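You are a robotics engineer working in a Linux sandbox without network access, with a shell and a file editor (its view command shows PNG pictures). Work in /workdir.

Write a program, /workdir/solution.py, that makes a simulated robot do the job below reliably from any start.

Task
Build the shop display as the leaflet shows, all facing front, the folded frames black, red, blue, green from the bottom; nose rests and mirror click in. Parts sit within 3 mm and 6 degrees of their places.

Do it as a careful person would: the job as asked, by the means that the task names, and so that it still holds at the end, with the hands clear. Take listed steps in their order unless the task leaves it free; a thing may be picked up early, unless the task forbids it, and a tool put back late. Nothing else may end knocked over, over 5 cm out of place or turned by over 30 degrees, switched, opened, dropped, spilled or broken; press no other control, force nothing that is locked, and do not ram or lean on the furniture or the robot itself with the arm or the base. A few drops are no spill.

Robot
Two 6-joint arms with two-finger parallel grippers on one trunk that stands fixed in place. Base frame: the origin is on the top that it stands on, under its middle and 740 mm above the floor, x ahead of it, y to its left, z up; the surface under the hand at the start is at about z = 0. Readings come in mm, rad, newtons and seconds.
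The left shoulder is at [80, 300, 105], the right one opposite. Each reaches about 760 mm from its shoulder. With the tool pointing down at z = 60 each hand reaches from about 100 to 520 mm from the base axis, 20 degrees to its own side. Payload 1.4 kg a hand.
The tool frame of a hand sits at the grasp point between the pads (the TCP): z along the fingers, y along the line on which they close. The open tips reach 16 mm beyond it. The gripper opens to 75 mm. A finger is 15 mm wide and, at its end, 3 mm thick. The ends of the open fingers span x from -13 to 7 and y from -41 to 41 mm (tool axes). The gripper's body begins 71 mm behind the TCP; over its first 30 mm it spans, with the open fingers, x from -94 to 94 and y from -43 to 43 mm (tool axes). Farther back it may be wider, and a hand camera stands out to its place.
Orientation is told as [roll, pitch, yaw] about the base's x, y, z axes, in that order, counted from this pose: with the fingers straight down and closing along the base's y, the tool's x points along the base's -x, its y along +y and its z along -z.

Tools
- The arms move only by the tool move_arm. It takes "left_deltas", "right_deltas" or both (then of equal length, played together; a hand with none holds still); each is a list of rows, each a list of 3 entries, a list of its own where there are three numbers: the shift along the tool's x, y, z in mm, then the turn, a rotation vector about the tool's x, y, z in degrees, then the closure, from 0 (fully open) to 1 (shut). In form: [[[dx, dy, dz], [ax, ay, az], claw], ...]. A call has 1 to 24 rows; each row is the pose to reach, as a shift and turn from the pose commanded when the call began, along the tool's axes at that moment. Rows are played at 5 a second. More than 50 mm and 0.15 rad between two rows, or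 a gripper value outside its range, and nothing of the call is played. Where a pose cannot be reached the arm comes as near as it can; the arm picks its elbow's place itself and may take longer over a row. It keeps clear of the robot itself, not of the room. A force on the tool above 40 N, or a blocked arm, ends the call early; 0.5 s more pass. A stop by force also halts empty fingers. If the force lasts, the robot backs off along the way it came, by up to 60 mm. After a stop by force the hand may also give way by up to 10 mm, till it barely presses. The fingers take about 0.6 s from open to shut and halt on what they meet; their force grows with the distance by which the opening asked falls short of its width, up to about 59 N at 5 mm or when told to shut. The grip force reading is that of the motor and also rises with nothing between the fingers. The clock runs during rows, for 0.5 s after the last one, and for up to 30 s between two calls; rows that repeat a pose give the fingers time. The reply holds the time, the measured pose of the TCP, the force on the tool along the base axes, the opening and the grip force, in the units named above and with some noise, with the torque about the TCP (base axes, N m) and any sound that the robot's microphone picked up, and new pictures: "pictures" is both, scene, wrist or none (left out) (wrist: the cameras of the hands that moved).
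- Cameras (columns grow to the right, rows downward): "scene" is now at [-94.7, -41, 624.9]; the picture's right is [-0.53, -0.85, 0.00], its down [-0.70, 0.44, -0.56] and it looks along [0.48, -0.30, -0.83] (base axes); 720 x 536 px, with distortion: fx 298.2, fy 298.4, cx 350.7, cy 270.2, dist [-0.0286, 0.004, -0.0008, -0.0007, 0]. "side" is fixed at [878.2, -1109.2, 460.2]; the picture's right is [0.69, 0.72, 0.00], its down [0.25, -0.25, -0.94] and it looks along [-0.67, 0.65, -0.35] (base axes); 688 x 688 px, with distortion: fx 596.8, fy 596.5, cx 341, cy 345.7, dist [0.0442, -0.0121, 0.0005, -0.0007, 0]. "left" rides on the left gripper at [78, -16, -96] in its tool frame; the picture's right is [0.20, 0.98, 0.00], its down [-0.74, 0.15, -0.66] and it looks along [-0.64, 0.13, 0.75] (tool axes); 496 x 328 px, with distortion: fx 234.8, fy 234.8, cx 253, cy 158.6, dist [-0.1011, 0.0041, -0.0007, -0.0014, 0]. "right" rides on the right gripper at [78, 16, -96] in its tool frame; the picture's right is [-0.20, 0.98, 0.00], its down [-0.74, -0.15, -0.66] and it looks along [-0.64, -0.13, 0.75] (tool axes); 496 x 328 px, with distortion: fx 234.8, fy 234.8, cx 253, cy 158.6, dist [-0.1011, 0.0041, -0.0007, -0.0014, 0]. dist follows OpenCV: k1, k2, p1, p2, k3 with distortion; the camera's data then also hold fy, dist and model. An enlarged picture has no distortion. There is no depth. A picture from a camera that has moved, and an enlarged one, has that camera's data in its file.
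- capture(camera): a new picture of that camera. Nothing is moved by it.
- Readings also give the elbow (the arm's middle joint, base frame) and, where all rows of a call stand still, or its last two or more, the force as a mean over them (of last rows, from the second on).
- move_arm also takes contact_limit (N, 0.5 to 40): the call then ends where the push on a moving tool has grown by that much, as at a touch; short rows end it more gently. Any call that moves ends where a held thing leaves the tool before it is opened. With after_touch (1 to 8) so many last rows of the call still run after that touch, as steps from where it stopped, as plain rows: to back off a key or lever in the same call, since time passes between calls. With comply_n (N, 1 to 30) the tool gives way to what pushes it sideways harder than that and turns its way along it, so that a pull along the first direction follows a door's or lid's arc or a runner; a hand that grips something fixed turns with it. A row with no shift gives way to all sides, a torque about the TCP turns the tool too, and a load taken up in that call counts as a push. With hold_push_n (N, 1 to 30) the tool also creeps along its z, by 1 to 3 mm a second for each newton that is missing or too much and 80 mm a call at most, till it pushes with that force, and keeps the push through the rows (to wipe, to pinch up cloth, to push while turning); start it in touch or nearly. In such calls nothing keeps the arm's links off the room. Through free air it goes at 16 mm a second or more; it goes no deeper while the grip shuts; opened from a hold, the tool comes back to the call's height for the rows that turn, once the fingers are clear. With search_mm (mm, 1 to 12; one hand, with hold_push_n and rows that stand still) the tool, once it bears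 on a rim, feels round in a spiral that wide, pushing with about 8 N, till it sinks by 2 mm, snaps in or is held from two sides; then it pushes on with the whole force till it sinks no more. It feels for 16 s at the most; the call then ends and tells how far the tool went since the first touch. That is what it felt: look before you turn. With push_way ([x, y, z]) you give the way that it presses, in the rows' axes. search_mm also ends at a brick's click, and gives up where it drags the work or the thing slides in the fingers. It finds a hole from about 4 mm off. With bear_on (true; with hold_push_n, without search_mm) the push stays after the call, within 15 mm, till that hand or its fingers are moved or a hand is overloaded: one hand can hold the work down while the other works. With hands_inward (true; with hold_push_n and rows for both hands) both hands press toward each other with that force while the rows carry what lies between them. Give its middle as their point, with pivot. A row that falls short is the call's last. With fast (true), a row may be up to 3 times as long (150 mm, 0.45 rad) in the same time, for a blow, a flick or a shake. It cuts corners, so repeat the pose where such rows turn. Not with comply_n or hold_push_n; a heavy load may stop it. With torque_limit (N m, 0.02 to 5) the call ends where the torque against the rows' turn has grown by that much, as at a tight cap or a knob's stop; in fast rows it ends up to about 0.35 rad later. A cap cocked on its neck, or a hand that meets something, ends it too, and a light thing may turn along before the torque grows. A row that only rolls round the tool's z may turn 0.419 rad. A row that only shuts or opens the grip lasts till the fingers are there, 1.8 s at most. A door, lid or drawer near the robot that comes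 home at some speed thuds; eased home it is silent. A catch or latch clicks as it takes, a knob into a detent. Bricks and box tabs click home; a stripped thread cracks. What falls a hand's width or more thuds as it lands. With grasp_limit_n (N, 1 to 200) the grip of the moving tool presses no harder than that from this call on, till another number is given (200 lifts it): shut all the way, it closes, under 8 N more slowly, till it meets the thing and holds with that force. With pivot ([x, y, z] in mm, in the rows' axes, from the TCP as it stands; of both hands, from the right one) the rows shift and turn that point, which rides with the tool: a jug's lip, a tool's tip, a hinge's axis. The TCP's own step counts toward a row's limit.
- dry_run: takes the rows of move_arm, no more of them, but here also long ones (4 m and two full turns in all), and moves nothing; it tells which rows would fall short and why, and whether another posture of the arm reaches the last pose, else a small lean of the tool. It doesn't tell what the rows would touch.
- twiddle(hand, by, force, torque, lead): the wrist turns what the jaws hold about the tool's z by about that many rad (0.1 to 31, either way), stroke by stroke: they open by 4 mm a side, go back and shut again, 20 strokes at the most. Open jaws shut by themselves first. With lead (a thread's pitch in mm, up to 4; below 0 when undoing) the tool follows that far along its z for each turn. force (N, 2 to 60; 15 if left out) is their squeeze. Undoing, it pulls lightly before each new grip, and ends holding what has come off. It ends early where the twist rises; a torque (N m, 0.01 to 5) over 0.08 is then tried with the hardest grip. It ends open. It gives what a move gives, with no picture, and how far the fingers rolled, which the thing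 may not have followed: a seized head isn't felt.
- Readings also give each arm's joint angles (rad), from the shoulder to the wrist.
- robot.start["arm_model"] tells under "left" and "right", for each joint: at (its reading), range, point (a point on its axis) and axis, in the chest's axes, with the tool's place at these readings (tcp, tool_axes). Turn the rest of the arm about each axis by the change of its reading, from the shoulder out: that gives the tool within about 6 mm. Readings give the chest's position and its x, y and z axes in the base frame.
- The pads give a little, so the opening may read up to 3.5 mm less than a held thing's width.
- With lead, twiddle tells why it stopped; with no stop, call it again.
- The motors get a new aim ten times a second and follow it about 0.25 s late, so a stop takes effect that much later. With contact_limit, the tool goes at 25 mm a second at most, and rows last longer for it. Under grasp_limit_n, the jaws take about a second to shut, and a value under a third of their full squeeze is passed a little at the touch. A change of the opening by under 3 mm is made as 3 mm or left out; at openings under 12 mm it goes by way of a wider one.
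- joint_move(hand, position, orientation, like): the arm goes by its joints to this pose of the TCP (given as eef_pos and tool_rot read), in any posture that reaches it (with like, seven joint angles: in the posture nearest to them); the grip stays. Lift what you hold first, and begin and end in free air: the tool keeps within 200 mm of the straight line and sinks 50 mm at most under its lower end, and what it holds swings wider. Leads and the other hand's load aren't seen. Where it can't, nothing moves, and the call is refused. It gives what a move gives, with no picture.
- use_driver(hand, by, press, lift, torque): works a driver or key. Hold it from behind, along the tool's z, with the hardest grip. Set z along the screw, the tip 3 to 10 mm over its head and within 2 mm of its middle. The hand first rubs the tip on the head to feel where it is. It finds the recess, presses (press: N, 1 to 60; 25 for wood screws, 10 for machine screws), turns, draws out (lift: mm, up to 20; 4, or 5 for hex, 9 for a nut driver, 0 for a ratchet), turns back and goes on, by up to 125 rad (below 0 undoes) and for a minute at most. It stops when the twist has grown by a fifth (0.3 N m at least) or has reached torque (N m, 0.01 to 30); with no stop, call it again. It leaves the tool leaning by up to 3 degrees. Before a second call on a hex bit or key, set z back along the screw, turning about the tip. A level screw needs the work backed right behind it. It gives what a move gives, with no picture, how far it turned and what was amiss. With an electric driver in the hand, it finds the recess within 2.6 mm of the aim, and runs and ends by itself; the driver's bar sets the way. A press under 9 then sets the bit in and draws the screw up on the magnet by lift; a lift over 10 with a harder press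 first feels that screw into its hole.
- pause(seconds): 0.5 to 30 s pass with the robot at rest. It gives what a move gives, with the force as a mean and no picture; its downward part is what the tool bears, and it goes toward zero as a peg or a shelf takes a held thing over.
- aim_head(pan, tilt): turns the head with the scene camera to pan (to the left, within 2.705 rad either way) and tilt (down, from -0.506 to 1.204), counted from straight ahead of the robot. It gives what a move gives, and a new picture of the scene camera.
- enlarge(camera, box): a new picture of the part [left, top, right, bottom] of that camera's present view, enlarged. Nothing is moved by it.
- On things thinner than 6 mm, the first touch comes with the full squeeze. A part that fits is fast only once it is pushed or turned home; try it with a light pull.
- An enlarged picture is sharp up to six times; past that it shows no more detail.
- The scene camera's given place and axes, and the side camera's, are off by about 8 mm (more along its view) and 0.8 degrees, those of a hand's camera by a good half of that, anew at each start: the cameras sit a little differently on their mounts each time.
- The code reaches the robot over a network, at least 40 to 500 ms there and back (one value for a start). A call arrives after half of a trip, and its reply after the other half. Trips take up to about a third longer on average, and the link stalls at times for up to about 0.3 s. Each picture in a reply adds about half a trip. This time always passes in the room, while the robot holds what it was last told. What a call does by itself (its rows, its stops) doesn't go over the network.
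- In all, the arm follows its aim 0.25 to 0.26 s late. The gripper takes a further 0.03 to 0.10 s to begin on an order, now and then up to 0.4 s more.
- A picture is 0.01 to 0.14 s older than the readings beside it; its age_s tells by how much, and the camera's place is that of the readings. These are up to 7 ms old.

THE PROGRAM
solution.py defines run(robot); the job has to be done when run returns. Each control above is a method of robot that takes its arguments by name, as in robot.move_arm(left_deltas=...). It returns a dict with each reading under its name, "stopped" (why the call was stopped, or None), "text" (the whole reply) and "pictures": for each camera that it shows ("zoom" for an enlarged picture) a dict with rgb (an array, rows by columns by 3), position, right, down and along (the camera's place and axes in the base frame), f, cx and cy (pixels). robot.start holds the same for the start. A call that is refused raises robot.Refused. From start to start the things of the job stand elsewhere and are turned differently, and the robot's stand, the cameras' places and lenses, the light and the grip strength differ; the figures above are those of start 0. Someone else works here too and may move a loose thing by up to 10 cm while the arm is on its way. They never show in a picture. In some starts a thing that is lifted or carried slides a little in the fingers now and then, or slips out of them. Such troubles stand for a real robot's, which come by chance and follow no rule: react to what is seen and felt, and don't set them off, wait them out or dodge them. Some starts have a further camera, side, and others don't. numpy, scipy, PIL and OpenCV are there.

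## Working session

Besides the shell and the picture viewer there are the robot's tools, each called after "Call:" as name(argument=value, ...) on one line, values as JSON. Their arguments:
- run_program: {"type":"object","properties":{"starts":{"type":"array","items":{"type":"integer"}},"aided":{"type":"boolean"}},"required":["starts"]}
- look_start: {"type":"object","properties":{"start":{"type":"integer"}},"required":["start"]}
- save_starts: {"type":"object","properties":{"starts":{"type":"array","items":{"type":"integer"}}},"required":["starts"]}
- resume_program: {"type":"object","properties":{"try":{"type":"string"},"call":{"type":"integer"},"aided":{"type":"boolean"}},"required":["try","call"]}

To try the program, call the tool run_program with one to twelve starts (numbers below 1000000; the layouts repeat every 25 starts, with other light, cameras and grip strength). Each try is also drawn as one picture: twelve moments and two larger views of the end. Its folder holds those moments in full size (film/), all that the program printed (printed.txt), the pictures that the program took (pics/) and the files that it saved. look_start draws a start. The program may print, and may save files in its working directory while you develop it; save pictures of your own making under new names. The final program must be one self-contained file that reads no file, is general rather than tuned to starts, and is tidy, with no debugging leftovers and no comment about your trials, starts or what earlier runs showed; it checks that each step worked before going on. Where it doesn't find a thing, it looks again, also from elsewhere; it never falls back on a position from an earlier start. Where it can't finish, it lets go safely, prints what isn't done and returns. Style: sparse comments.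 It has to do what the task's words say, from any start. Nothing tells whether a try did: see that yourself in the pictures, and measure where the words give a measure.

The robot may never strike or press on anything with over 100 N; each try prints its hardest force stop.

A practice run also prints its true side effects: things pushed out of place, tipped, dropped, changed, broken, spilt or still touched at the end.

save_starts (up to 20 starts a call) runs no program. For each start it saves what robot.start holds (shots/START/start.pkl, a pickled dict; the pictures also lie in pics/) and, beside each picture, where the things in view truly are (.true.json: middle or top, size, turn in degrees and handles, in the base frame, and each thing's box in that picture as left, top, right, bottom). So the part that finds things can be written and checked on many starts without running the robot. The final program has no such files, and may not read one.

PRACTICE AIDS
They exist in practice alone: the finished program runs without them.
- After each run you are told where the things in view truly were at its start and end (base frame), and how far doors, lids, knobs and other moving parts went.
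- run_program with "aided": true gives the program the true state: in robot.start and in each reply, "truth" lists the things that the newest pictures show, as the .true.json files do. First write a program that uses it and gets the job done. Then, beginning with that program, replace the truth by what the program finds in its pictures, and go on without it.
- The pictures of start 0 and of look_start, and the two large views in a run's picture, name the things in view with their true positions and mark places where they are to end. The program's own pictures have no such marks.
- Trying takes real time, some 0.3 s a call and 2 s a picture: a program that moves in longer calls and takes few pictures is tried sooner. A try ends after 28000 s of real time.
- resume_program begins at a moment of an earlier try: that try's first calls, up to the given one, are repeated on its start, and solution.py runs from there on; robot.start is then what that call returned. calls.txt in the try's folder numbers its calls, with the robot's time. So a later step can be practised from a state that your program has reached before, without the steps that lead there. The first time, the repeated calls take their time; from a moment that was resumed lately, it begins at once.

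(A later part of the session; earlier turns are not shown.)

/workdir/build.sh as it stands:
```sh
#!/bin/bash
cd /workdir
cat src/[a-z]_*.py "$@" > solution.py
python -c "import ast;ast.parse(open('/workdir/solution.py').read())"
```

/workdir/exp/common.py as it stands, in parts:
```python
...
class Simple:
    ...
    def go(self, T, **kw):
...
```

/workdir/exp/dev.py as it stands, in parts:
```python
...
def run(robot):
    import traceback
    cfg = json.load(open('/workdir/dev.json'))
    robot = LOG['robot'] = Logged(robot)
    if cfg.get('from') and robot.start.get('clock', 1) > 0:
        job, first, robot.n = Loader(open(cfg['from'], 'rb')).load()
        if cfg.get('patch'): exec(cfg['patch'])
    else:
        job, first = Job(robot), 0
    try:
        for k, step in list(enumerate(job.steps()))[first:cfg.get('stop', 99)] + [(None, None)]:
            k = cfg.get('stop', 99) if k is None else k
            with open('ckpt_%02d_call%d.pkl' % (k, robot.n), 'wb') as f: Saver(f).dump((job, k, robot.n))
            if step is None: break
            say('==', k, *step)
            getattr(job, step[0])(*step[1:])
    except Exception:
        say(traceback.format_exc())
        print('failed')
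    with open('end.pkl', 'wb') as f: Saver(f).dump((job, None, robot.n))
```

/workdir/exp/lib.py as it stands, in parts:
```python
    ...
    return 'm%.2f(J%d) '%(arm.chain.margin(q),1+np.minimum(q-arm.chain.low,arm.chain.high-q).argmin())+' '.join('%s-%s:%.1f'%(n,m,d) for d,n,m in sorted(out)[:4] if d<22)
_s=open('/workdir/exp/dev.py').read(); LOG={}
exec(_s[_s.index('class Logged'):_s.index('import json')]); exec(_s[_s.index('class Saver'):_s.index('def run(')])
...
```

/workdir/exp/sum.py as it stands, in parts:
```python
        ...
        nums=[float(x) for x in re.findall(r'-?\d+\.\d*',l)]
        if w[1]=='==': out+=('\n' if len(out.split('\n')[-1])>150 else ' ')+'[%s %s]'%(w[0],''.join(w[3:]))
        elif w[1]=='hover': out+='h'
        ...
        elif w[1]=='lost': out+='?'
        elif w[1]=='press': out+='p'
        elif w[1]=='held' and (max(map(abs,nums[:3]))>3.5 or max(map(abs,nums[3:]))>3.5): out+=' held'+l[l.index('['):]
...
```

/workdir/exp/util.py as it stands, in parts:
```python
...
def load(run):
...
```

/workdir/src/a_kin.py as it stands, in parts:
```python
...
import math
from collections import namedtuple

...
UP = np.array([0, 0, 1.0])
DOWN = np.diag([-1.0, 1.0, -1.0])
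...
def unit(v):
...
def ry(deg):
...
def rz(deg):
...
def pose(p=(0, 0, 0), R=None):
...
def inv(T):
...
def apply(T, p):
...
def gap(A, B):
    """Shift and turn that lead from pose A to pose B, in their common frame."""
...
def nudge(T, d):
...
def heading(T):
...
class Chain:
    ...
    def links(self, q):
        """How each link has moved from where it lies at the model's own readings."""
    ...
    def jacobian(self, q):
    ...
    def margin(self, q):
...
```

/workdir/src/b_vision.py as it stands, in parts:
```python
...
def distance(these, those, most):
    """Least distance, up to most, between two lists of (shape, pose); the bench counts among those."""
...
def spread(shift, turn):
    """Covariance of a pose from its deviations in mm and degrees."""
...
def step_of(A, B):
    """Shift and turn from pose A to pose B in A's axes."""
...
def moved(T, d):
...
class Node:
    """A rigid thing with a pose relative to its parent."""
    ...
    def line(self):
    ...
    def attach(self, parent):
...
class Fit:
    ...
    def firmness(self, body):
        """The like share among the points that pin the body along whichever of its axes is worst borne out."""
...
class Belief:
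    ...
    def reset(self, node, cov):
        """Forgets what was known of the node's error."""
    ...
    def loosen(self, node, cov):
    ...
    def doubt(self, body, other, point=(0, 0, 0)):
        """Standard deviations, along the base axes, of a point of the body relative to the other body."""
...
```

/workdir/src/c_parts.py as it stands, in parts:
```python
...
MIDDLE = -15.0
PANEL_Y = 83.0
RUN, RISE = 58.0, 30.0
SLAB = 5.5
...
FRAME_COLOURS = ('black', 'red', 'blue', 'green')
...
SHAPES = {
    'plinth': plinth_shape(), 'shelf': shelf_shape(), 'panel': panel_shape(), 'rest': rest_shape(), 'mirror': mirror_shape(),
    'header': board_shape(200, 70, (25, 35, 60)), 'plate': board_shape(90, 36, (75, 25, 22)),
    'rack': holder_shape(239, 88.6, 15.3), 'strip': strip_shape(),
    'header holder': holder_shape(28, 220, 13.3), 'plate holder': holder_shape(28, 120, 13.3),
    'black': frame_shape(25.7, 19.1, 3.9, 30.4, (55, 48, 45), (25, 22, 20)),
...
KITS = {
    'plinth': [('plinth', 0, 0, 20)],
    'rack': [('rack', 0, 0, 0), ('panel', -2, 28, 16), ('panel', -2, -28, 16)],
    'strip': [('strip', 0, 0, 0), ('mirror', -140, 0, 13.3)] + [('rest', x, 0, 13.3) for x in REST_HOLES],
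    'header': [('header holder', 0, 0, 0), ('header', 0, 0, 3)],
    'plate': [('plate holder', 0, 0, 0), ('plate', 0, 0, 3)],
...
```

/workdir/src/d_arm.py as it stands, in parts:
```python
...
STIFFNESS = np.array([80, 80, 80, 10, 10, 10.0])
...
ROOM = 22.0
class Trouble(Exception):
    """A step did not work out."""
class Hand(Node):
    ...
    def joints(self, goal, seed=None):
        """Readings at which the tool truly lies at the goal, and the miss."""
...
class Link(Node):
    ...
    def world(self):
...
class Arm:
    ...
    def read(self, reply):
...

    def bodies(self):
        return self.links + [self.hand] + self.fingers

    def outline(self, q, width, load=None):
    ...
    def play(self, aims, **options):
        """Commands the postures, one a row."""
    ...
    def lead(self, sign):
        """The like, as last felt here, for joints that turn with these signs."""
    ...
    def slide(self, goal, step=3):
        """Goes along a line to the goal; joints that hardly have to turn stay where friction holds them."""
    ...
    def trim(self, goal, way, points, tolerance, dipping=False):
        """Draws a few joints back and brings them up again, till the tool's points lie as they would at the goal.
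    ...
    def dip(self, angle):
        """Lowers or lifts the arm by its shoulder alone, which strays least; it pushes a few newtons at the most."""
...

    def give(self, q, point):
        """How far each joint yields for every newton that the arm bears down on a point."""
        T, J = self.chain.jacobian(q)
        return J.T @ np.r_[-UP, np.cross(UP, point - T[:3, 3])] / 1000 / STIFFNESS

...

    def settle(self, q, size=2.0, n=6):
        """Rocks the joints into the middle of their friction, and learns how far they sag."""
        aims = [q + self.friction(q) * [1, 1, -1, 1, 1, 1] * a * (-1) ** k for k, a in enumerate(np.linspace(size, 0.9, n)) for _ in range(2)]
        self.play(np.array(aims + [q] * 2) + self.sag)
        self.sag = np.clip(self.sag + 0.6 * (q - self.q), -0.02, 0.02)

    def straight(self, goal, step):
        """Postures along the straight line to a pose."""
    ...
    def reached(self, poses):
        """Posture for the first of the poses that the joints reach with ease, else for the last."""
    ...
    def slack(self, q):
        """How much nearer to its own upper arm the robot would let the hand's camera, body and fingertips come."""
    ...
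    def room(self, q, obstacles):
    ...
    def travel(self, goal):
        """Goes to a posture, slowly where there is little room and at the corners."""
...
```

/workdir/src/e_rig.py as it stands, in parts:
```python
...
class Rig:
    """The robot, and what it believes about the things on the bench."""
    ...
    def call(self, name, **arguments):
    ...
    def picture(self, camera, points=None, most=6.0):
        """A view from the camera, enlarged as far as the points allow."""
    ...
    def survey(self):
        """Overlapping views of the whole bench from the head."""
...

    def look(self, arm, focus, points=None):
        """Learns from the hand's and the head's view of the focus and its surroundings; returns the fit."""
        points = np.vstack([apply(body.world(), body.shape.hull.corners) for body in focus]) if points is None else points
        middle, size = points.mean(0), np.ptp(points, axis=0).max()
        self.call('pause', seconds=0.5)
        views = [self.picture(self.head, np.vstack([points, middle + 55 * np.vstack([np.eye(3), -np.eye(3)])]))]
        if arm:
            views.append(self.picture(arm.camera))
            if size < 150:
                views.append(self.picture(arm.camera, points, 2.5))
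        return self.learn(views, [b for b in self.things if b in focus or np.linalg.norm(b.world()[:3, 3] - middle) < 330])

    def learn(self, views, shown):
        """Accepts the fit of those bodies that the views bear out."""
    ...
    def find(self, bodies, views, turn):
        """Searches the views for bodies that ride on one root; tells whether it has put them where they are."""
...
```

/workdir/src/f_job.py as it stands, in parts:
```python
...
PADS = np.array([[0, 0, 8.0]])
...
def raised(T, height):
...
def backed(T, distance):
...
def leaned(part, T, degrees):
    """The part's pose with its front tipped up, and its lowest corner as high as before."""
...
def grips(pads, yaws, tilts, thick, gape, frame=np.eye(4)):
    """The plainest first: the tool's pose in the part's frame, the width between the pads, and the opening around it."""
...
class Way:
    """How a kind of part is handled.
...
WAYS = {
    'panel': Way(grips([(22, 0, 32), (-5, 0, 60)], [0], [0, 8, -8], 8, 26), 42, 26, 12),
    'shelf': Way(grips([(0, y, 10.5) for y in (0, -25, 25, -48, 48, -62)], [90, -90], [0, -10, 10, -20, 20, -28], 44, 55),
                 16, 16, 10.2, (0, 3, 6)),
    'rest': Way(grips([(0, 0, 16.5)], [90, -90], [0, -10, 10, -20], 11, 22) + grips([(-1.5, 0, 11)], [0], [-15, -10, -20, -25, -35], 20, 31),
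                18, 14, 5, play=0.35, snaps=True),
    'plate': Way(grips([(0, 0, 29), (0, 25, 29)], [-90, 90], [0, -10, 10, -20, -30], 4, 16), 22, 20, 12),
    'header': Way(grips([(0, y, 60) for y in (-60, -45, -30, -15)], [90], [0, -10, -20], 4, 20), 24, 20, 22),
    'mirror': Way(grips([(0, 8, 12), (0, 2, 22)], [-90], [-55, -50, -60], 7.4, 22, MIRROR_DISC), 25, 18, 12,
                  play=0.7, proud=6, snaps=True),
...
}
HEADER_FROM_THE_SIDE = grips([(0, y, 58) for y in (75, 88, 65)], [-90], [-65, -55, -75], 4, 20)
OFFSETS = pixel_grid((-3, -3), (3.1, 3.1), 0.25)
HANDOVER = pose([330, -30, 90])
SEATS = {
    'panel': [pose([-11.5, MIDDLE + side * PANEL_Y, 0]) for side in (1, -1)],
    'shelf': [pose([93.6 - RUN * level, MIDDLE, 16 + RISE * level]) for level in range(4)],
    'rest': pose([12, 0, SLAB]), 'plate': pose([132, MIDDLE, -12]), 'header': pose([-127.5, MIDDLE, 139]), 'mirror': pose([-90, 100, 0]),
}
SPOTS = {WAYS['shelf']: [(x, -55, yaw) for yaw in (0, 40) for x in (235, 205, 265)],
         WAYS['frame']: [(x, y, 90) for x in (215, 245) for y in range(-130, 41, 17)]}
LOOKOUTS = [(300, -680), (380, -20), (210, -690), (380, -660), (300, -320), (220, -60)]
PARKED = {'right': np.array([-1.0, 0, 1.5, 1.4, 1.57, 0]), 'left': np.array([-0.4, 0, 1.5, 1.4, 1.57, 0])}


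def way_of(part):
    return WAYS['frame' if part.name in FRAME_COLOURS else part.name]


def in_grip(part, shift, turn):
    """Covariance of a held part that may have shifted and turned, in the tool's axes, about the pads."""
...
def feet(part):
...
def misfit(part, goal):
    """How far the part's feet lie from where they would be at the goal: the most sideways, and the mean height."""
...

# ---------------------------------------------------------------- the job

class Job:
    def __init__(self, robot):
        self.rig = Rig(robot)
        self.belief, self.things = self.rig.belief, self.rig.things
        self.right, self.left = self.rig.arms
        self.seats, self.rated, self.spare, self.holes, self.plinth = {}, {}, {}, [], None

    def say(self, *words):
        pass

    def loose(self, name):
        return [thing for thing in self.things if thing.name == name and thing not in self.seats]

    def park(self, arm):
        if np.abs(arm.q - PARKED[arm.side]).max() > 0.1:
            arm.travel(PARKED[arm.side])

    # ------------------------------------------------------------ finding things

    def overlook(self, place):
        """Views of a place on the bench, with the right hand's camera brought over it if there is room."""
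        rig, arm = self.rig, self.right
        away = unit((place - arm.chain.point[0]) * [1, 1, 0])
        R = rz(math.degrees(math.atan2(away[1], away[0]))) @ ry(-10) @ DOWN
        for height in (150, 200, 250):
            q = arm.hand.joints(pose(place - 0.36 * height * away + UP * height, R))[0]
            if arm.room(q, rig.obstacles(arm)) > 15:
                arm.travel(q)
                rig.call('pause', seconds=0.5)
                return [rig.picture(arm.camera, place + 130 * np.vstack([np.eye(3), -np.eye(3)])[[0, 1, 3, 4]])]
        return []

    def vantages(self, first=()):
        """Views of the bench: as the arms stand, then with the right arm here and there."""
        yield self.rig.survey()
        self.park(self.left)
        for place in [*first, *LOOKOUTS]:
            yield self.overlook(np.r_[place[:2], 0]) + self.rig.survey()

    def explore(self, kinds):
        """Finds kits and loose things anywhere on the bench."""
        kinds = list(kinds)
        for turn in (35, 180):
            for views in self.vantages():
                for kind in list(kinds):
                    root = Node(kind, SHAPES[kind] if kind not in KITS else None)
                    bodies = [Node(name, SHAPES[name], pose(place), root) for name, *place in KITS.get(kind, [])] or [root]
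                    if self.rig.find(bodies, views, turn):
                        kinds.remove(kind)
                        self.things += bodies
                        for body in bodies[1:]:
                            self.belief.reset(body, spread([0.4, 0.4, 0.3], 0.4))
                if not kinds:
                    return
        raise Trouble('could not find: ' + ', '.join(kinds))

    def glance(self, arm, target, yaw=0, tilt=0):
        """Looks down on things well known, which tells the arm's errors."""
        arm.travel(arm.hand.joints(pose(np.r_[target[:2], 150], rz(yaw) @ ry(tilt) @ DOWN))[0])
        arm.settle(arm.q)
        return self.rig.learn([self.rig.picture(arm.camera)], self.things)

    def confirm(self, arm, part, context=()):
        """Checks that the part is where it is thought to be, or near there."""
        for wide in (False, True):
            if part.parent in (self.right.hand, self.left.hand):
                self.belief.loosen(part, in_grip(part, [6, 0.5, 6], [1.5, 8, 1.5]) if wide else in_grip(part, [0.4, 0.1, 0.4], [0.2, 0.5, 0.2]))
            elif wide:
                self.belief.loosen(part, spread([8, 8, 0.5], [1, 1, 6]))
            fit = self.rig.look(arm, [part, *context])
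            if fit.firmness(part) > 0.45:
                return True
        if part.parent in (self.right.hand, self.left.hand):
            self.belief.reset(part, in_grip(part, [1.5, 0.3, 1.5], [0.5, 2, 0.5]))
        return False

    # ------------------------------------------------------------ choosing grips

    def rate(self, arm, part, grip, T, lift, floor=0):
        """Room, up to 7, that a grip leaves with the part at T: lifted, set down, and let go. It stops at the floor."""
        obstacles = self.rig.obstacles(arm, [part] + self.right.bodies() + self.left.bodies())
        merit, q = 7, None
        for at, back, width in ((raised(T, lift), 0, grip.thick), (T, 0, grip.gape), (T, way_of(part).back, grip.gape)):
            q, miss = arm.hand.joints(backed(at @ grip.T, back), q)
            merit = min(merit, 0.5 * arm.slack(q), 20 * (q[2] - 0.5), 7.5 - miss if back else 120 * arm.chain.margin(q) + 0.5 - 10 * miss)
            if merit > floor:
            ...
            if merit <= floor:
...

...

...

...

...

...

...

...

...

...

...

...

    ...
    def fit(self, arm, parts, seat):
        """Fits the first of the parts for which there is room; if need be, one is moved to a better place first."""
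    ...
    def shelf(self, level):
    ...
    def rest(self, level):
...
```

```bash
cd /workdir && cp -r src old/src_028 && python - <<'E'
import re
p='src/d_arm.py'; s=open(p).read()
a=s.index('    def give(self, q, point):'); b=s.index('    def settle(')
s=s[:a]+'''    def give(self, q, point, force=-UP, twist=0):
        """How far each joint yields when the arm exerts a force (N) on a point, and a twist (N mm) about the upright."""
        T, J = self.chain.jacobian(q)
        return J.T @ np.r_[force, np.cross(point - T[:3, 3], force) + twist * UP] / 1000 / STIFFNESS

    def strength(self, q, point):
        """The hardest push that can be commanded before the robot would take the hand to be too near its own arm."""
        give = self.give(q, point)
        return next((force for force in range(0, 44, 2) if self.slack(q + give * (force + 2)) < -1), 44)

    def push(self, force, point):
        """Bears down on a point for a moment."""
        effort = np.interp(range(1, 25), [0, 11, 12, 23], [0, 1, 1, 0]) * min(force, self.strength(self.q, point))
        with contextlib.suppress(Trouble):
            self.play(self.q + self.sag + np.outer(effort, self.give(self.q, point)))

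    def haul(self, goal, force, twist):
        """Goes to a pose against a drag that takes this force and twist, and ends at ease."""
        step = self.straight(goal, 50)[-1] - self.q
        give = self.give(self.q, goal[:3, 3], force, twist)
        effort, progress = np.interp(range(1, 21), [0, 7, 13, 19], [0, 1, 1, 0]), np.interp(range(1, 21), [6, 10], [0, 1])
        self.play(self.q + self.sag + np.outer(progress, step) + np.outer(effort, give + self.lead(np.sign(step))))

'''+s[b:]
s=s.replace('''    def bodies(self):
        return self.links + [self.hand] + self.fingers
''','''    def holds(self):
        return bool(self.load) and self.opening > 0.35 * self.hold.thick

    def bodies(self):
        return self.links + [self.hand] + self.fingers
''')
open(p,'w').write(s)

p='src/f_job.py'; s=open(p).read()
s=s.replace('''HEADER_FROM_THE_SIDE = grips([(0, y, 58) for y in (75, 88, 65)], [-90], [-65, -55, -75], 4, 20)
''','''HEADER_FROM_ABOVE = grips([(0, y, 60) for y in (-60, -45, -30, -15)], [90], [0, -10, -20], 4, 20)
''').replace('''    'header': Way(grips([(0, y, 60) for y in (-60, -45, -30, -15)], [90], [0, -10, -20], 4, 20), 24, 20, 22),
''','''    'header': Way(grips([(0, 75, 55), (0, 86, 48)], [-90], [-65, -55, -75], 4, 20), 24, 26, 22),
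''').replace('HANDOVER = pose([330, -30, 90])','HANDOVER = pose([320, -55, 90], rz(15))')
a=s.index('SEATS = {'); b=s.index('SPOTS = {')
s=s[:a]+'''SEATS = {
    'panel': [pose([-11.5, MIDDLE + side * PANEL_Y, 0]) for side in (1, -1)],
    'shelf': [pose([93.6 - RUN * level, MIDDLE, 16 + RISE * level]) for level in range(4)],
    'rest': [pose([12, 0, SLAB])] * 4,
    'plate': [pose([132, MIDDLE, -12])],
    'header': [pose([-127.5, MIDDLE, 139])],
    'mirror': [pose([-90, 100, 0])],
    'frame': [pose()] * 4,
}
CARRIERS = {'rest': 'shelf', 'frame': 'rest'}
'''+s[b:]
a=s.index('SPOTS = {'); b=s.index('LOOKOUTS')
s=s[:a]+'''SPOTS = {'shelf': [(x, -55, yaw) for yaw in (0, 40) for x in (235, 205, 265)],
         'frame': [(x, y, 90) for x in (215, 245) for y in range(-130, 41, 17)]}
'''+s[b:]
s=s.replace('''def way_of(part):
    return WAYS['frame' if part.name in FRAME_COLOURS else part.name]
''','''def kind_of(part):
    return 'frame' if part.name in FRAME_COLOURS else part.name


def way_of(part):
    return WAYS[kind_of(part)]


def kit(name):
    """New bodies for a thing, or for a holder with what it holds."""
    root = Node(name, None if name in KITS else SHAPES[name])
    return [Node(part, SHAPES[part], pose(place), root) for part, *place in KITS.get(name, [])] or [root]
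''')
s=s.replace('''

# ---------------------------------------------------------------- the job
''','''

def astray(part, goal):
    """How far the part's middle lies from where it would be at the goal, and by how many degrees it is turned."""
    d = step_of(goal @ pose(part.shape.middle), part.world() @ pose(part.shape.middle))
    return np.linalg.norm(d[:3]), math.degrees(np.linalg.norm(d[3:]))


# ---------------------------------------------------------------- the job
''')
a=s.index('class Job:')
s=s[:a]+'''class Job:
    def __init__(self, robot):
        self.rig = Rig(robot)
        self.belief, self.things = self.rig.belief, self.rig.things
        self.right, self.left = self.rig.arms
        self.fitted, self.clicked, self.tries = {}, set(), Counter()
        self.unseen, self.missing = [], []
        self.origins, self.spare, self.rated = {}, {}, {}

    def say(self, *words):
        pass

    @property
    def plinth(self):
        return self.loose('plinth')[0]

    def loose(self, name):
        return [thing for thing in self.things if thing.name == name and thing not in self.fitted.values()]

    def seat(self, kind, level):
        return Node('seat', None, SEATS[kind][level], self.fitted[CARRIERS[kind], level] if kind in CARRIERS else self.plinth)

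    def other(self, arm):
        return self.left if arm is self.right else self.right

    def park(self, arm):
        if np.abs(arm.q - PARKED[arm.side]).max() > 0.1:
            arm.travel(PARKED[arm.side])

    # ------------------------------------------------------------ finding things

    def overlook(self, place):
        """Views of a place, with the right hand's camera brought over it if there is room."""
        rig, arm = self.rig, self.right
        away = unit((place - arm.chain.point[0]) * [1, 1, 0])
        R = rz(math.degrees(math.atan2(away[1], away[0]))) @ ry(-10) @ DOWN
        tall_things_known = all(len(bodies) < 3 for bodies in self.missing)
        for height in (150, 200, 250) if tall_things_known else (250,):
            q = arm.hand.joints(pose(place - 0.36 * height * away + UP * height, R))[0]
            with contextlib.suppress(Trouble):
                if arm.room(q, rig.obstacles(arm)) > 15:
                    arm.travel(q)
                    rig.call('pause', seconds=0.5)
                    return [rig.picture(arm.camera, place + 130 * np.vstack([np.eye(3), -np.eye(3)])[[0, 1, 3, 4]])]
        return []

    def vantages(self, first):
        """Views of the bench: as the arms stand, then with the right arm here and there."""
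        yield self.rig.survey()
        self.park(self.left)
        for place in [*first, *LOOKOUTS]:
            yield self.overlook(np.r_[place[:2], 0]) + self.rig.survey()

    def explore(self):
        """Finds what is missing, anywhere on the bench."""
        last_seen = [bodies[0].world()[:3, 3] for bodies in self.missing if bodies[0].world()[:2, 3].any()]
        for turn in (35, 180):
            for views in self.vantages(last_seen):
                for bodies in list(self.missing):
                    if self.rig.find(bodies, views, turn):
                        self.say('note', 'found', bodies[0].name, bodies[0].world()[:2, 3], heading(bodies[0].world())) if last_seen else 0
                        self.missing.remove(bodies)
                        self.things += bodies
                        for body in bodies[1:]:
                            self.belief.reset(body, spread([0.4, 0.4, 0.3], 0.4))
                if not self.missing:
                    return
        raise Trouble('could not find: ' + ', '.join(bodies[0].name for bodies in self.missing))

    def seek(self, part):
        """Looks from elsewhere at a part that was not seen in its place; if it is not there, it counts as missing."""
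        if part.parent:
            self.park(self.left)
            self.overlook(part.world()[:3, 3])
            if self.confirm(self.right, part):
                return
        self.things.remove(part)
        self.missing.append([part])
        part.attach(None)

    def glance(self, arm, target, yaw=0, tilt=0):
        """Looks down on things well known, which tells the arm's errors."""
        q = arm.hand.joints(pose(np.r_[target[:2], 150], rz(yaw) @ ry(tilt) @ DOWN))[0]
        if arm.room(q, self.rig.obstacles(arm)) < ROOM:
            self.park(self.other(arm))
        arm.travel(q)
        arm.settle(arm.q)
        self.rig.learn([self.rig.picture(arm.camera)], self.things)

    def confirm(self, arm, part):
        """Checks that the part is where it is thought to be, or near there."""
        held = isinstance(part.parent, Hand)
        for wide in (False, True):
            if held:
                self.belief.loosen(part, in_grip(part, [6, 0.5, 6], [1.5, 8, 1.5]) if wide else in_grip(part, [0.4, 0.1, 0.4], [0.2, 0.5, 0.2]))
            elif wide:
                self.belief.loosen(part, spread([8, 8, 2], [2, 2, 6]) if part.parent else spread([8, 8, 0.5], [1, 1, 6]))
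            if self.rig.look(arm, part).firmness(part) > 0.45:
                return True
        self.belief.reset(part, in_grip(part, [1.5, 0.3, 1.5], [0.5, 2, 0.5]) if held else spread(1, 1))
        return False

    # ------------------------------------------------------------ choosing grips

    def rate(self, arm, part, grip, T, lift, floor=0):
        """Room, up to 7, that a grip leaves with the part at T: lifted, set down, and let go. It stops at the floor."""
        obstacles = self.rig.obstacles(arm, [part] + self.right.bodies() + self.left.bodies())
        merit, q = 7, None
        for at, back, width in ((raised(T, lift), 0, grip.thick), (T, 0, grip.gape), (T, way_of(part).back, grip.gape)):
            q, miss = arm.hand.joints(backed(at @ grip.T, back), q)
            merit = min(merit, 0.5 * arm.slack(q), 20 * (q[2] - 0.5), 7.5 - miss if back else 120 * arm.chain.margin(q) + 0.5 - 10 * miss)
            if merit > floor:
                outline = arm.outline(q, width)
                merit = min(merit, distance(outline[:4], obstacles + [(part.shape, at)], 8), 4 * distance(outline[4:], obstacles, 8) + 2)
            if merit <= floor:
                break
        return merit

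    def rate_seat(self, arm, part, grip, T):
        """The like room at a seat, and the lean of the part that gives it."""
        way, key = way_of(part), (arm, len(self.things), grip.T.tobytes(), T.tobytes())
        if key not in self.rated:
            best = 0, 0
            for lean in way.leans:
                if best[0] < 7 - lean / 3:
                    best = max(best, (self.rate(arm, part, grip, leaned(part, T, lean), way.entry + 2.5, best[0]) - lean / 3, lean))
            if way.snaps and best[0]:
                best = min(best[0], arm.strength(arm.hand.joints(T @ grip.T)[0], T[:3, 3]) / 6), 0
            self.rated[key] = best
        return self.rated[key]

    def choose(self, arm, part, start, end, options=None):
        """The room and the grip with which the part is best taken at one pose and set at another."""
        way, best = way_of(part), (0.5, None)
        for grip in options or way.grips:
            floor = best[0] + 0.3
            merit = self.rate_seat(arm, part, grip, end)[0] if floor < 7 else 0
            if merit > floor:
                merit = min(merit, self.rate(arm, part, grip, start, way.pull, floor))
            if merit > floor:
                best = merit, grip
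        return best

    def spots(self, part):
        """Free places where the part may be set down for a while."""
        def free(spot):
            holder = next((thing for thing in self.things if spot.parent and thing.parent is spot.parent), None)
            others = [(thing.shape, raised(thing.world(), 20)) for thing in self.things if thing not in (part, holder)]
            return distance([(part.shape, raised(spot.world(), 20))], others, 14) > 13

        spots = [Node('spot', None, pose([x, y, 0], rz(yaw))) for x, y, yaw in SPOTS.get(kind_of(part), [])]
        return list(filter(free, spots + [spot for taken, spot in self.origins.items() if taken.name == part.name]))

    def detour(self, part, rating, floor):
        """The room, hand, grip and spot for moving the part to where the rating is better than the floor."""
        best = floor, None, None, None
        for spot in self.spots(part):
            there = rating(spot.world()) if best[0] < 5 else 0
            for arm in self.rig.arms:
                if there > best[0] + 0.3:
                    merit, grip = self.choose(arm, part, part.world(), spot.world())
                    best = max(best, (min(merit, there), arm, grip, spot), key=lambda plan: plan[0])
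        return best

    # ------------------------------------------------------------ handling

    def grasp(self, arm, part, grip):
        """Closes the hand on the part."""
        if not grip:
            raise Trouble(f'no grip reaches the {part.name}')
        way = way_of(part)
        if arm.opening > grip.gape + 4:
            arm.grip(grip.gape)
        arm.width = grip.gape
        arm.travel(arm.reached([backed(part.world() @ grip.T, way.back + more) for more in (22, 12, 5)]))
        arm.settle(arm.q)
        for back, tolerance in ((way.back, 2), (0, 1)):
            if not self.confirm(arm, part):
                self.unseen += [] if isinstance(part.parent, Hand) else [part]
                raise Trouble(f'the {part.name} is not where it was seen')
            goal = backed(part.world() @ grip.T, back)
            arm.slide(backed(goal, 1.5))
            arm.trim(goal, goal[:3, 2], PADS, tolerance)
        self.say('grasp', part.name, step_of(part.world() @ grip.T, arm.hand.T))
        arm.grip(0, way.squeeze)
        self.say('closed', arm.opening)
        if not max(grip.thick - 4.5, 0.4 * grip.thick) < arm.opening < grip.thick + 4:
            arm.grip(grip.gape)
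            arm.slide(backed(arm.hand.T, way.back))
            raise Trouble(f'the fingers missed the {part.name}')
        off = step_of(part.world() @ grip.T, arm.hand.T) * [1, 0, 1, 0, 1, 0]
        if not isinstance(part.parent, Hand):
            self.origins[part] = Node('spot', None, part.T, part.parent)
        part.parent, part.T, arm.load, arm.hold = arm.hand, inv(moved(grip.T, off)), part, grip
        self.belief.reset(part, in_grip(part, [0.8, 0.4, 0.8], [1, 1.2, 1]))

    def pick(self, arm, part, grip):
        self.park(self.other(arm))
        self.grasp(arm, part, grip)
        arm.slide(raised(arm.hand.T, way_of(part).pull), 2.5)
        if not self.confirm(arm, part) and not arm.holds():
            raise Trouble(f'the {part.name} did not come along')
        self.say('held', step_of(inv(grip.T), part.T))

    def release(self, arm):
        """Lets go of the load and draws the fingers back."""
        back, arm.load = way_of(arm.load).back, None
        arm.grip(arm.hold.thick)
        arm.grip(arm.hold.gape)
        arm.slide(backed(arm.hand.T, back))

    def leave(self, arm, seat):
        """Leaves the load in its seat and sees where it has come to rest."""
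        part = arm.load
        part.parent, part.T = seat.parent, seat.T.copy()
        self.belief.reset(part, spread(1.5, 1.5))
        self.release(arm)
        if part not in self.clicked and not self.confirm(arm, part):
            self.unseen.append(part)
            raise Trouble(f'the {part.name} is not where it was put')
        self.say('seated', part.name, step_of(seat.T, part.T), 1.0, self.rig.heard)

    def insert(self, arm, seat):
        """Lines the load up over its seat and lowers it in; where it lands on the rim, the next try goes beside that."""
        part, way = arm.load, way_of(arm.load)
        lean = self.rate_seat(arm, part, arm.hold._replace(T=inv(part.T)), seat.world())[1]
        rim = way.entry if seat.parent and kind_of(part) != 'frame' else 0
        odds = np.exp(-(OFFSETS ** 2).sum(-1) / 2)

        def goal(height):
            return raised(leaned(part, seat.world(), lean), height)

        def look():
            before = inv(seat.world()) @ part.world()
            if seat.parent:
                self.belief.loosen(seat.line()[-1], spread([0.2, 0.2, 0], [0, 0, 0.08]))
            if not self.confirm(arm, part):
                self.say('lost sight')
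            if not arm.holds():
                raise Trouble(f'the {part.name} has slipped out of the fingers')
            return misfit(part, seat.world() @ before)[0]

        def hover(offset):
            """The tool's pose from which a dip brings the part to its seat, and the angle of a dip by one millimetre."""
            q = arm.hand.joints(pose(np.r_[offset, 0]) @ goal(max(rim - 1, 0)) @ inv(part.T), arm.q)[0]
            heights = [apply(arm.hand.links(q - np.eye(6)[1] * angle)[1] @ part.T, feet(part))[:, 2] for angle in (0, 0.01)]
            angle = 0.01 / (heights[1] - heights[0]).mean()
            return arm.hand.links(q - np.eye(6)[1] * angle * 4.5)[1], angle

        arm.travel(arm.reached([goal(way.entry + more) @ inv(part.T) for more in (12, 8, 5)]))
        arm.settle(arm.q, 1.7)
        look()
        arm.slide(raised(hover(np.zeros(2))[0], 1))
        for attempt in range(9):
            offset = OFFSETS[np.unravel_index(cv2.blur(odds, (5, 5)).argmax(), odds.shape)] * (rim > 0)
            for tolerance in (1, 0.7, 0.7) if seat.parent else ():
                arm.trim(hover(offset)[0], -UP, apply(part.T, feet(part)), tolerance, dipping=True)
                if look() < 0.7:
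                    break
            T, angle = hover(offset)
            arm.trim(T, -UP, apply(part.T, feet(part)), way.play if seat.parent else 1.5, dipping=True)
            self.say('hover', lean, offset, step_of(T, arm.hand.T), self.belief.doubt(part, seat))
            arm.dip(angle * misfit(part, goal(max(rim - 3, -1.5)))[1])
            landed = (apply(part.world(), feet(part)) - apply(goal(0), feet(part))).mean(0)
            self.say('dipped', landed - UP * rim, arm.force)
            if not rim and landed[2] < way.proud and (not seat.parent or misfit(part, goal(0))[0] < 1 + 0.25 * attempt):
                return
            if rim and landed[2] < rim - 1.2:
                if part.name == 'header':
                    rim = 0  # it can slide along its slots, so it is lined up anew just above their floor
                    arm.slide(raised(hover(np.zeros(2))[0], 1), 1.5)
                    continue
                arm.slide(goal(-1) @ inv(part.T), 1.5)
                self.say('lowered', step_of(goal(0), part.world()), arm.force)
                if misfit(part, goal(0))[1] < way.proud:
                    return
            odds[np.abs(OFFSETS - landed[:2]).max(-1) < 0.65] *= 0.3
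            if misfit(part, goal(rim))[1] < -3:
                arm.slide(raised(arm.hand.T, -misfit(part, goal(rim))[1]))
            arm.dip(-angle * 4)
        raise Trouble(f'the {part.name} does not go in')

    def press(self, arm):
        """Pushes the load down, each time harder, till it is heard to snap in."""
        part = arm.load
        for force in (14, 20, 26, 32, 38, 44, 0, 32, 44):
            if 'snap' in self.rig.heard:
                break
            if force:
                arm.push(force, part.world()[:3, 3])
                self.say('press', force, part.world()[:3, 3], arm.force, self.rig.heard)
            else:
                arm.grip(arm.hold.thick + 4)
                arm.grip(0, way_of(part).squeeze)
        if 'snap' in self.rig.heard:
            self.clicked.add(part)

    def make_room(self, arm):
        """Slides the plinth a little, by the panel just set into it, if the top shelf would come too near the shoulder."""
        base, force = self.plinth.parent, 3
        (x, y, z), yaw = base.T[:3, 3], heading(base.T)
        if x - y + 4 * yaw > 630 and y - 4 * yaw < -320:
            return
        shift = np.array([max(302 - x, 0), min(-343 - y, 0), 0])
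        goal, hold = pose([x, y, z] + shift * min(1, 38 / max(np.linalg.norm(shift), 1)), rz(2)), inv(base.T) @ arm.hand.T
        for _ in range(16):
            before, tool = base.T, arm.hand.T
            d = gap(before, goal) * GLIDE
            if np.linalg.norm(d) < 5:
                break
            way, step = unit(d), min(np.linalg.norm(d), 9)
            pull = force * way * GLIDE
            twist = pull[5] + np.cross(before[:3, 3] - tool[:3, 3], pull[:3])[2]
            arm.haul(nudge(before, step * way / np.maximum(GLIDE, 1)) @ hold, pull[:3] - 3 * UP, twist)
            d = gap(before, arm.hand.T @ inv(tool) @ before)
            base.T = pose(np.r_[before[:2, 3] + gap(tool, arm.hand.T)[:2] + d[5] * np.cross(UP, before[:3, 3] - tool[:3, 3])[:2], z], rz(math.degrees(d[5])) @ before[:3, :3])
            self.belief.loosen(base, spread([4, 4, 0], [0, 0, 2]))
            self.confirm(arm, arm.load)
            gone = gap(before, base.T) * GLIDE @ way
            self.say('haul', force, twist, 'gone', gone, base.T[:3, 3], heading(base.T), step_of(base.T @ hold, arm.hand.T), step_of(inv(arm.hold.T), arm.load.T))
            force = np.clip(force + np.clip(0.25 * (step - gone), -2, 2), 2, 20)

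    def set_down(self, arm, spot=None):
        """Puts the load on a spot; without one, on the free spot that is reached best."""
        part, grip = arm.load, arm.hold._replace(T=inv(arm.load.T))
        spot = spot or max(self.spots(part), key=lambda spot: self.rate_seat(arm, part, grip, spot.world())[0], default=None)
        if not spot:
            raise Trouble(f'there is no place to put the {part.name}')
        self.insert(arm, spot)
        self.leave(arm, spot)

    def shift(self, part, rating, floor):
        """Moves the part to a spot with a better rating, if there is one."""
        merit, arm, grip, spot = self.detour(part, rating, floor)
        if arm:
            self.say('relay', merit, spot.world()[:3, 3], heading(spot.world()))
            self.pick(arm, part, grip)
            self.set_down(arm, spot)

    def fetch(self, arm, parts, seat):
        """Picks the first of the parts for which there is room; if need be, one is moved to a better place first."""
        def rating(part, T):
            return self.choose(arm, part, T, seat.world())[0]

        merits = []
        while len(merits) < len(parts) and max(merits, default=0) < 5:
            merits.append(rating(parts[len(merits)], parts[len(merits)].world()))
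        part = parts[int(np.argmax(merits))]
        self.say('plan', part.name, max(merits), part.world()[:3, 3])
        if max(merits) < 4 and part.name in ('shelf', 'rest'):
            self.shift(part, lambda T: rating(part, T), max(merits) + 1)
        self.pick(arm, part, self.choose(arm, part, part.world(), seat.world())[1])

    def hand_over(self, part, seat):
        """The right hand takes the header from its holder and gives it to the left one, which alone reaches its seat."""
        if not self.right.load:
            self.pick(self.right, part, self.choose(self.right, part, part.world(), HANDOVER, HEADER_FROM_ABOVE)[1])
        self.park(self.left)
        self.right.travel(self.right.hand.joints(HANDOVER @ inv(part.T))[0])
        self.right.settle(self.right.q)
        self.grasp(self.left, part, self.choose(self.left, part, part.world(), seat.world())[1])
        self.release(self.right)

    def queue(self, kind, level):
        """The loose parts for a seat, the farthest first, but for the one that is best kept for the top seat."""
        parts = sorted(self.loose(FRAME_COLOURS[level] if kind == 'frame' else kind), key=lambda part: -part.world()[0, 3])
        if kind not in ('shelf', 'rest'):
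            return parts
        if kind not in self.spare:
            top = self.seat(kind, 3).world()
            self.spare[kind] = max(parts[::-1], key=lambda part: self.choose(self.right, part, part.world(), top)[0])
        others = [part for part in parts if part is not self.spare[kind]]
        return others if others and (kind == 'shelf' or level) else sorted(parts, key=lambda part: part not in others)

    def sits(self, part, seat):
        """Whether the part is home; after every placing that was not, a little more is let pass."""
        shift, turn = astray(part, seat.world())
        if way_of(part).snaps:
            return part in self.clicked
        return shift < 1.5 + 0.4 * self.tries[part] and turn < 3 + self.tries[part]

    # ------------------------------------------------------------ the leaflet's steps

    def expect(self, *names):
        self.missing += map(kit, names)

    def calibrate(self):
        shelves = np.mean([shelf.world()[:3, 3] for shelf in self.loose('shelf')], 0)
        self.glance(self.left, self.loose('strip')[0].world()[:3, 3] + [30, 40, 0], -40)
        self.glance(self.left, shelves + [0, 60, 0], -95, -25)
        self.park(self.left)
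        self.glance(self.right, shelves)
        self.glance(self.right, apply(self.plinth.world(), [-20, 0, 0]), 40)

    def install(self, kind, level):
        """Fits a part to a seat. One that is there already but does not sit well is taken out and fitted anew."""
        arm, seat = self.left if kind in ('header', 'mirror') else self.right, self.seat(kind, level)
        there = [part for part in self.things if kind_of(part) == kind and part.parent is seat.parent and astray(part, seat.world())[0] < 25]
        if not (there and self.sits(there[0], seat)):
            if kind == 'header' and not there and not arm.load:
                self.hand_over(self.loose(kind)[0], seat)
            if not arm.load:
                self.fetch(arm, there or self.queue(kind, level), seat)
            self.park(self.other(arm))
            there, self.rig.heard = [arm.load], ''
            self.insert(arm, seat)
            if WAYS[kind].snaps:
                self.press(arm)
            if (kind, level) == ('panel', 1):
                with contextlib.suppress(Trouble):
                    self.make_room(arm)
            self.tries[arm.load] += 1
            self.leave(arm, seat)
        if not self.sits(there[0], seat):
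            raise Trouble(f'the {there[0].name} does not sit well')
        self.fitted[kind, level] = there[0]
        self.belief.reset(there[0], spread(0.3, 0.3))

    def stage(self, level):
        """Brings a frame that the header would put out of reach to the free bench on the other side."""
        part, seat = self.loose(FRAME_COLOURS[level])[0], self.seat('frame', level).world()

        def rating(T):
            self.things += [Node(name, SHAPES[name], SEATS[name][0], self.plinth) for name in ('header', 'mirror')]
            merit = self.choose(self.right, part, T, seat)[0]
            del self.things[-2:]
            return merit

        merit = rating(part.world())
        self.say('later', part.name, merit)
        if merit < 6:
            self.shift(part, rating, merit + 0.7)

    def steps(self):
        def all_of(kind):
            return [('install', kind, level) for level in range(len(SEATS[kind]))]

        return [('expect', 'strip', 'plinth', 'rack', *['shelf'] * 4, 'header', 'plate'), ('calibrate',),
                *all_of('panel'), *all_of('shelf'), *all_of('rest'), *all_of('plate'),
                ('expect', *FRAME_COLOURS), *[('stage', level) for level in range(4)],
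                *all_of('header'), *all_of('mirror'), *all_of('frame')]

    # ------------------------------------------------------------ when things go wrong

    def withdraw(self, arm):
        """Gets the hand clear of what it was at; a load that is gone is taken to be back where it came from."""
        part = arm.load
        if part and (part.parent is not arm.hand or not arm.holds()):
            if part.parent is arm.hand:
                part.parent, part.T = self.origins[part].parent, self.origins[part].T
                self.belief.reset(part, spread(1.5, 1.5))
                self.unseen.append(part)
            self.release(arm)
        if arm.room(arm.q, self.rig.obstacles(arm)) < 8:
            with contextlib.suppress(Trouble):
                arm.slide(raised(arm.hand.T, 20) if arm.load else backed(arm.hand.T, 20))

    def recover(self):
        self.rated.clear()
        self.rig.call('pause', seconds=1)
        for arm in self.right, self.left:
            self.withdraw(arm)
        for arm in self.rig.arms:
            if arm.load and kind_of(arm.load) in ('shelf', 'rest', 'frame'):
                self.set_down(arm)
        while self.unseen:
            self.seek(self.unseen[0])
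            del self.unseen[0]

    def attempt(self, name, *arguments):
        """Does a step, anew after every trouble; tells whether it came off."""
        for k in range(6):
            try:
                if k:
                    self.recover()
                if self.missing:
                    self.explore()
                getattr(self, name)(*arguments)
                return True
            except (Trouble, self.rig.robot.Refused) as trouble:
                self.say('trouble', trouble)
                print(f'trouble: {trouble}')
        return False
'''
s=s.replace("OFFSETS = pixel_grid","GLIDE = np.array([1, 1, 0, 0, 0, 100])\nOFFSETS = pixel_grid")
open(p,'w').write(s)

p='src/e_rig.py'; s=open(p).read()
s=s.replace('''    def look(self, arm, focus, points=None):
        """Learns from the hand's and the head's view of the focus and its surroundings; returns the fit."""
        points = np.vstack([apply(body.world(), body.shape.hull.corners) for body in focus]) if points is None else points
''','''    def look(self, arm, focus):
        """Learns from the hand's and the head's view of a thing and its surroundings; returns the fit."""
        points = apply(focus.world(), focus.shape.hull.corners)
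''').replace("[b for b in self.things if b in focus or np.linalg.norm(b.world()[:3, 3] - middle) < 330])","[thing for thing in self.things if np.linalg.norm(thing.world()[:3, 3] - middle) < 330])")
open(p,'w').write(s)
p='src/a_kin.py'; s=open(p).read()
s=s.replace('from collections import namedtuple','from collections import Counter, namedtuple'); open(p,'w').write(s)

p='exp/dev.py'; s=open(p).read()
s=s.replace("            getattr(job, step[0])(*step[1:])\n","            if not job.attempt(*step):\n                say('note', 'GAVE UP'); print('gave up'); break\n")
open(p,'w').write(s)
p='exp/sum.py'; s=open(p).read()
s=s.replace("''.join(w[3:]))","''.join(w[3:]).replace('install','')[:10])").replace("        elif w[1]=='press'","        elif w[1]=='haul': out+='D'\n        elif w[1]=='press'")
open(p,'w').write(s)
E
./build.sh exp/dev.py; echo '{"stop":5}' > dev.json
```

```text
(no output)
```

Call:
run_program(starts=[34], aided=true)

```text
start 34: the program ran to its end; ended at 456 s after 221 calls; force stops 0; side effects: none; picture: runs/029_start34/film.png
truly, at the start (base frame, mm): display plinth middle [266.0, -331.0, 10.0], turned 89.0 degrees; stepped side panel middle [283.0, -558.0, 91.0], turned 90.0 degrees; stepped side panel middle [283.0, -502.0, 91.0], turned 90.0 degrees; display shelf middle [410.0, -67.0, 6.0], turned 96.0 degrees; new square frame middle [261.0, -698.0, 21.0], turned 71.0 degrees; display shelf middle [329.0, -76.0, 6.0], turned 85.0 degrees; new oval frame middle [420.0, -723.0, 20.0], turned 85.0 degrees; display shelf middle [256.0, -74.0, 6.0], turned 92.0 degrees; new round frame middle [185.0, -686.0, 23.0], turned 94.0 degrees; display shelf middle [188.0, -82.0, 6.0], turned 91.0 degrees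; new square frame middle [362.0, -673.0, 21.0], turned 77.0 degrees; header board middle [115.0, -65.0, 38.0], turned 90.0 degrees; name plate middle [115.0, -685.0, 21.0], turned 90.0 degrees; nose rest middle [205.0, 95.0, 20.0], turned 90.0 degrees; nose rest middle [270.0, 95.0, 20.0], turned 90.0 degrees; nose rest middle [335.0, 95.0, 20.0], turned 90.0 degrees
truly, at the end (base frame, mm): display plinth middle [311.0, -346.0, 10.0], turned 93.0 degrees; stepped side panel middle [303.0, -445.0, 95.0], turned 93.0 degrees; stepped side panel middle [295.0, -279.0, 95.0], turned 93.0 degrees; display shelf middle [404.0, -356.0, 42.0], turned 93.0 degrees; new square frame middle [261.0, -698.0, 21.0], turned 71.0 degrees; display shelf middle [329.0, -76.0, 6.0], turned 85.0 degrees; new oval frame middle [420.0, -723.0, 20.0], turned 85.0 degrees; display shelf middle [256.0, -74.0, 6.0], turned 92.0 degrees; new round frame middle [185.0, -686.0, 23.0], turned 94.0 degrees; display shelf middle [188.0, -82.0, 6.0], turned 91.0 degrees; new square frame middle [362.0, -673.0, 21.0], turned 77.0 degrees; header board middle [115.0, -65.0, 38.0], turned 90.0 degrees; name plate middle [115.0, -685.0, 21.0], turned 90.0 degrees; nose rest middle [205.0, 95.0, 20.0], turned 90.0 degrees; nose rest middle [270.0, 95.0, 20.0], turned 90.0 degrees; nose rest middle [335.0, 95.0, 20.0], turned 90.0 degrees
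```

```bash
cd /workdir && python exp/sum.py 029; exp/say.sh 029 90 185 | cut -c1-200
```

```text
## 029_start34
 [0 expectstri] [0 calibrate] [18 panel0]hs [59 panel1]hhhDDDDDDDDDDDDDDDDs [182 shelf0]hs
92   look 
93 hover 0 [ 0.  -0.5] [-0.1 0.4 0.8 | -0.2 0.2 0.2] [0.33 0.31 0.3 ]
95 dipped [-0.37  0.44 -2.04] [-2.1  0.9  2.8]
96 lowered [0.7 -0.5 9.2 | -0.0 -0.2 -0.3] [ 3.6 -0.2  9.8]
101   look 
104 hover 0 [ 0.   -0.75] [0.4 0.1 0.2 | -0.1 0.1 -0.1] [0.38 0.37 0.35]
105 dipped [-0.09 -0.48 -3.34] [-0.7  1.2 -0.7]
106 lowered [1.6 0.1 -0.6 | -0.1 -0.3 0.2] [ 1.1 -1.2  0.2]
110   look 
110 haul 3 -218.92 gone 0.46 [ 265.01 -330.66   -0.25] -1.61 [0.2 -1.5 0.1 | -0.6 1.7 -0.0] [0.4 -0.0 -0.5 | -0.1 -0.8 -0.1]
114   look 
114 haul 5.00 -369.62 gone 0.04 [ 265.03 -330.7    -0.25] -1.59 [0.2 -1.5 -0.2 | -0.5 1.9 0.0] [0.6 0.0 -0.7 | 0.0 -0.9 -0.1]
118   look 
118 haul 7.00 -517.67 gone -0.03 [ 264.98 -330.76   -0.24] -1.59 [0.1 -1.5 -0.3 | -0.4 2.1 0.1] [0.7 0.0 -0.8 | 0.1 -0.9 -0.1]
122   look 
122 haul 9.00 -666.32 gone 0.09 [ 265.02 -330.92   -0.24] -1.59 [0.1 -1.4 -0.6 | -0.3 2.1 0.2] [0.5 0.1 -0.7 | 0.2 -0.9 -0.0]
126   look 
126 haul 11.00 -814.60 gone 0.22 [ 265.16 -331.2    -0.24] -1.57 [0.0 -1.4 -0.6 | -0.2 2.2 0.3] [0.5 0.1 -0.6 | 0.3 -0.9 0.1]
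130   look 
130 haul 13.00 -965.65 gone 0.66 [ 265.72 -331.55   -0.24] -1.48 [0.0 -1.5 -0.6 | -0.1 2.1 0.3] [0.5 0.1 -0.6 | 0.3 -0.8 0.2]
134   look panel:5/325
137   look panel:22/316
137 haul 15.00 -1119.10 gone 26.41 [ 291.08 -339.62   -0.24] -0.93 [2.4 -0.5 0.2 | 1.2 -3.2 0.3] [0.4 0.1 -0.7 | 0.3 -0.8 0.1]
141   look plinth:47/124
141 haul 13.00 -469.73 gone 21.46 [ 311.15 -347.72   -0.24] 1.92 [1.8 0.4 0.0 | 1.4 -2.8 0.5] [-2.3 0.1 2.0 | 0.3 3.8 0.3]
145   look 
145 haul 11.00 907.55 gone 0.09 [ 311.02 -347.79   -0.24] 1.92 [1.5 0.3 -0.1 | 0.8 -1.6 -0.2] [-1.7 0.1 1.3 | -0.2 2.6 -0.3]
149   look 
149 haul 13.00 1065.99 gone -0.15 [ 310.99 -348.18   -0.24] 1.89 [1.9 0.4 0.1 | 1.0 -1.4 -0.3] [-1.3 0.1 1.1 | -0.3 2.2 -0.4]
153   look 
153 haul 15.00 1212.25 gone -0.06 [ 311.07 -348.17   -0.24] 1.87 [1.8 0.6 0.1 | 1.2 -1.3 -0.2] [-1.2 0.1 1.0 | -0.3 2.1 -0.4]
157   look panel:12/368
160   look panel:9/189
160 haul 17.00 1378.16 gone 45.86 [ 270.82 -326.24   -0.24] 3.05 [1.3 -4.0 -0.6 | -3.9 7.0 -0.1] [-1.2 0.1 0.9 | -0.3 2.1 -0.5]
164   look 
164 haul 15.00 -1296.82 gone 25.27 [ 293.14 -337.83   -0.24] 1.26 [1.8 0.7 0.2 | 1.5 -1.7 -0.2] [-1.7 0.2 1.6 | 0.2 2.6 -0.1]
168   look 
168 haul 13.00 -784.38 gone 18.91 [ 309.34 -347.41   -0.23] 2.40 [1.7 -0.0 0.2 | 1.0 -1.8 0.4] [-1.6 0.2 1.5 | 0.3 2.7 0.1]
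172   look 
172 haul 11.00 781.53 gone 0.04 [ 309.28 -347.44   -0.24] 2.40 [1.8 0.4 0.2 | 0.8 -1.6 -0.3] [-1.5 0.2 1.3 | -0.2 2.4 -0.4]
176   look 
176 haul 13.00 915.23 gone -0.27 [ 309.4  -347.78   -0.23] 2.38 [2.0 0.4 0.1 | 1.2 -1.4 -0.3] [-1.1 0.2 1.1 | -0.4 2.1 -0.5]
182   look 
182 seated panel [-0.4 -0.5 -0.8 | -0.1 -0.2 0.1] 1.00
182 == 4 install shelf 0
182 plan shelf 7.00 [411.8  -68.98  -0.03]
```

```bash
cd /workdir && python - <<'E'
p='src/d_arm.py'; s=open(p).read()
a=s.index('    def push(self'); b=s.index('    def settle(')
s=s[:a]+'''    def pulse(self, give):
        """Commands the joints beyond where they stand for a moment."""
        with contextlib.suppress(Trouble):
            self.play(self.q + self.sag + np.outer(np.interp(range(1, 25), [0, 11, 12, 23], [0, 1, 1, 0]), give))

    def push(self, force, point):
        self.pulse(self.give(self.q, point) * min(force, self.strength(self.q, point)))

'''+s[b:]
open(p,'w').write(s)
p='src/f_job.py'; s=open(p).read()
a=s.index('    def make_room('); b=s.index('    def set_down(')
s=s[:a]+'''    def make_room(self, arm, seat):
        """Tugs the plinth along, by the panel just set into it, if the top shelf would come too near the shoulder."""
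        base, force = self.plinth.parent, 6
        home, yaw = base.T[:3, 3].copy(), heading(base.T)
        if home[0] - home[1] + 4 * yaw > 630 and home[1] - 4 * yaw < -320:
            return
        shift = np.array([max(302 - home[0], 0), min(-343 - home[1], 0), 0])
        goal = pose(home + shift * min(1, 34 / max(np.linalg.norm(shift), 1)), rz(2))
        arm.load.parent, arm.load.T = seat.parent, seat.T.copy()
        self.belief.reset(arm.load, spread(0.5, 0.5))
        for _ in range(30):
            rest, before = gap(base.T, goal) * GLIDE, arm.hand.T
            if np.linalg.norm(rest) < 9 or force > 24:
                break
            pull = force * unit(rest) * GLIDE
            arm.pulse(arm.give(arm.q, before[:3, 3], pull[:3], pull[5] + np.cross(base.T[:3, 3] - before[:3, 3], pull[:3])[2]))
            gone = gap(before, arm.hand.T) * [1, 1, 0, 0, 0, 1]
            force += 1 if np.linalg.norm(gone * GLIDE) < 2.5 else -1 if np.linalg.norm(gone * GLIDE) > 9 else 0
            if np.linalg.norm(gone * GLIDE) > 1.5:
                base.T = nudge(base.T, gone)
                self.belief.loosen(base, spread([4, 4, 0], [0, 0, 2]))
                self.rig.look(arm, self.plinth)
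            self.say('haul', np.linalg.norm((pull / np.maximum(GLIDE, 1))), 'gone', gone, base.T[:3, 3], heading(base.T), step_of(arm.load.world() @ arm.hold.T, arm.hand.T), self.rig.heard)

'''+s[b:]
s=s.replace('''                with contextlib.suppress(Trouble):
                    self.make_room(arm)
''','''                self.make_room(arm, seat)
''')
open(p,'w').write(s)
E
./build.sh exp/dev.py; echo '{"stop":4}' > dev.json
```

```text
(no output)
```

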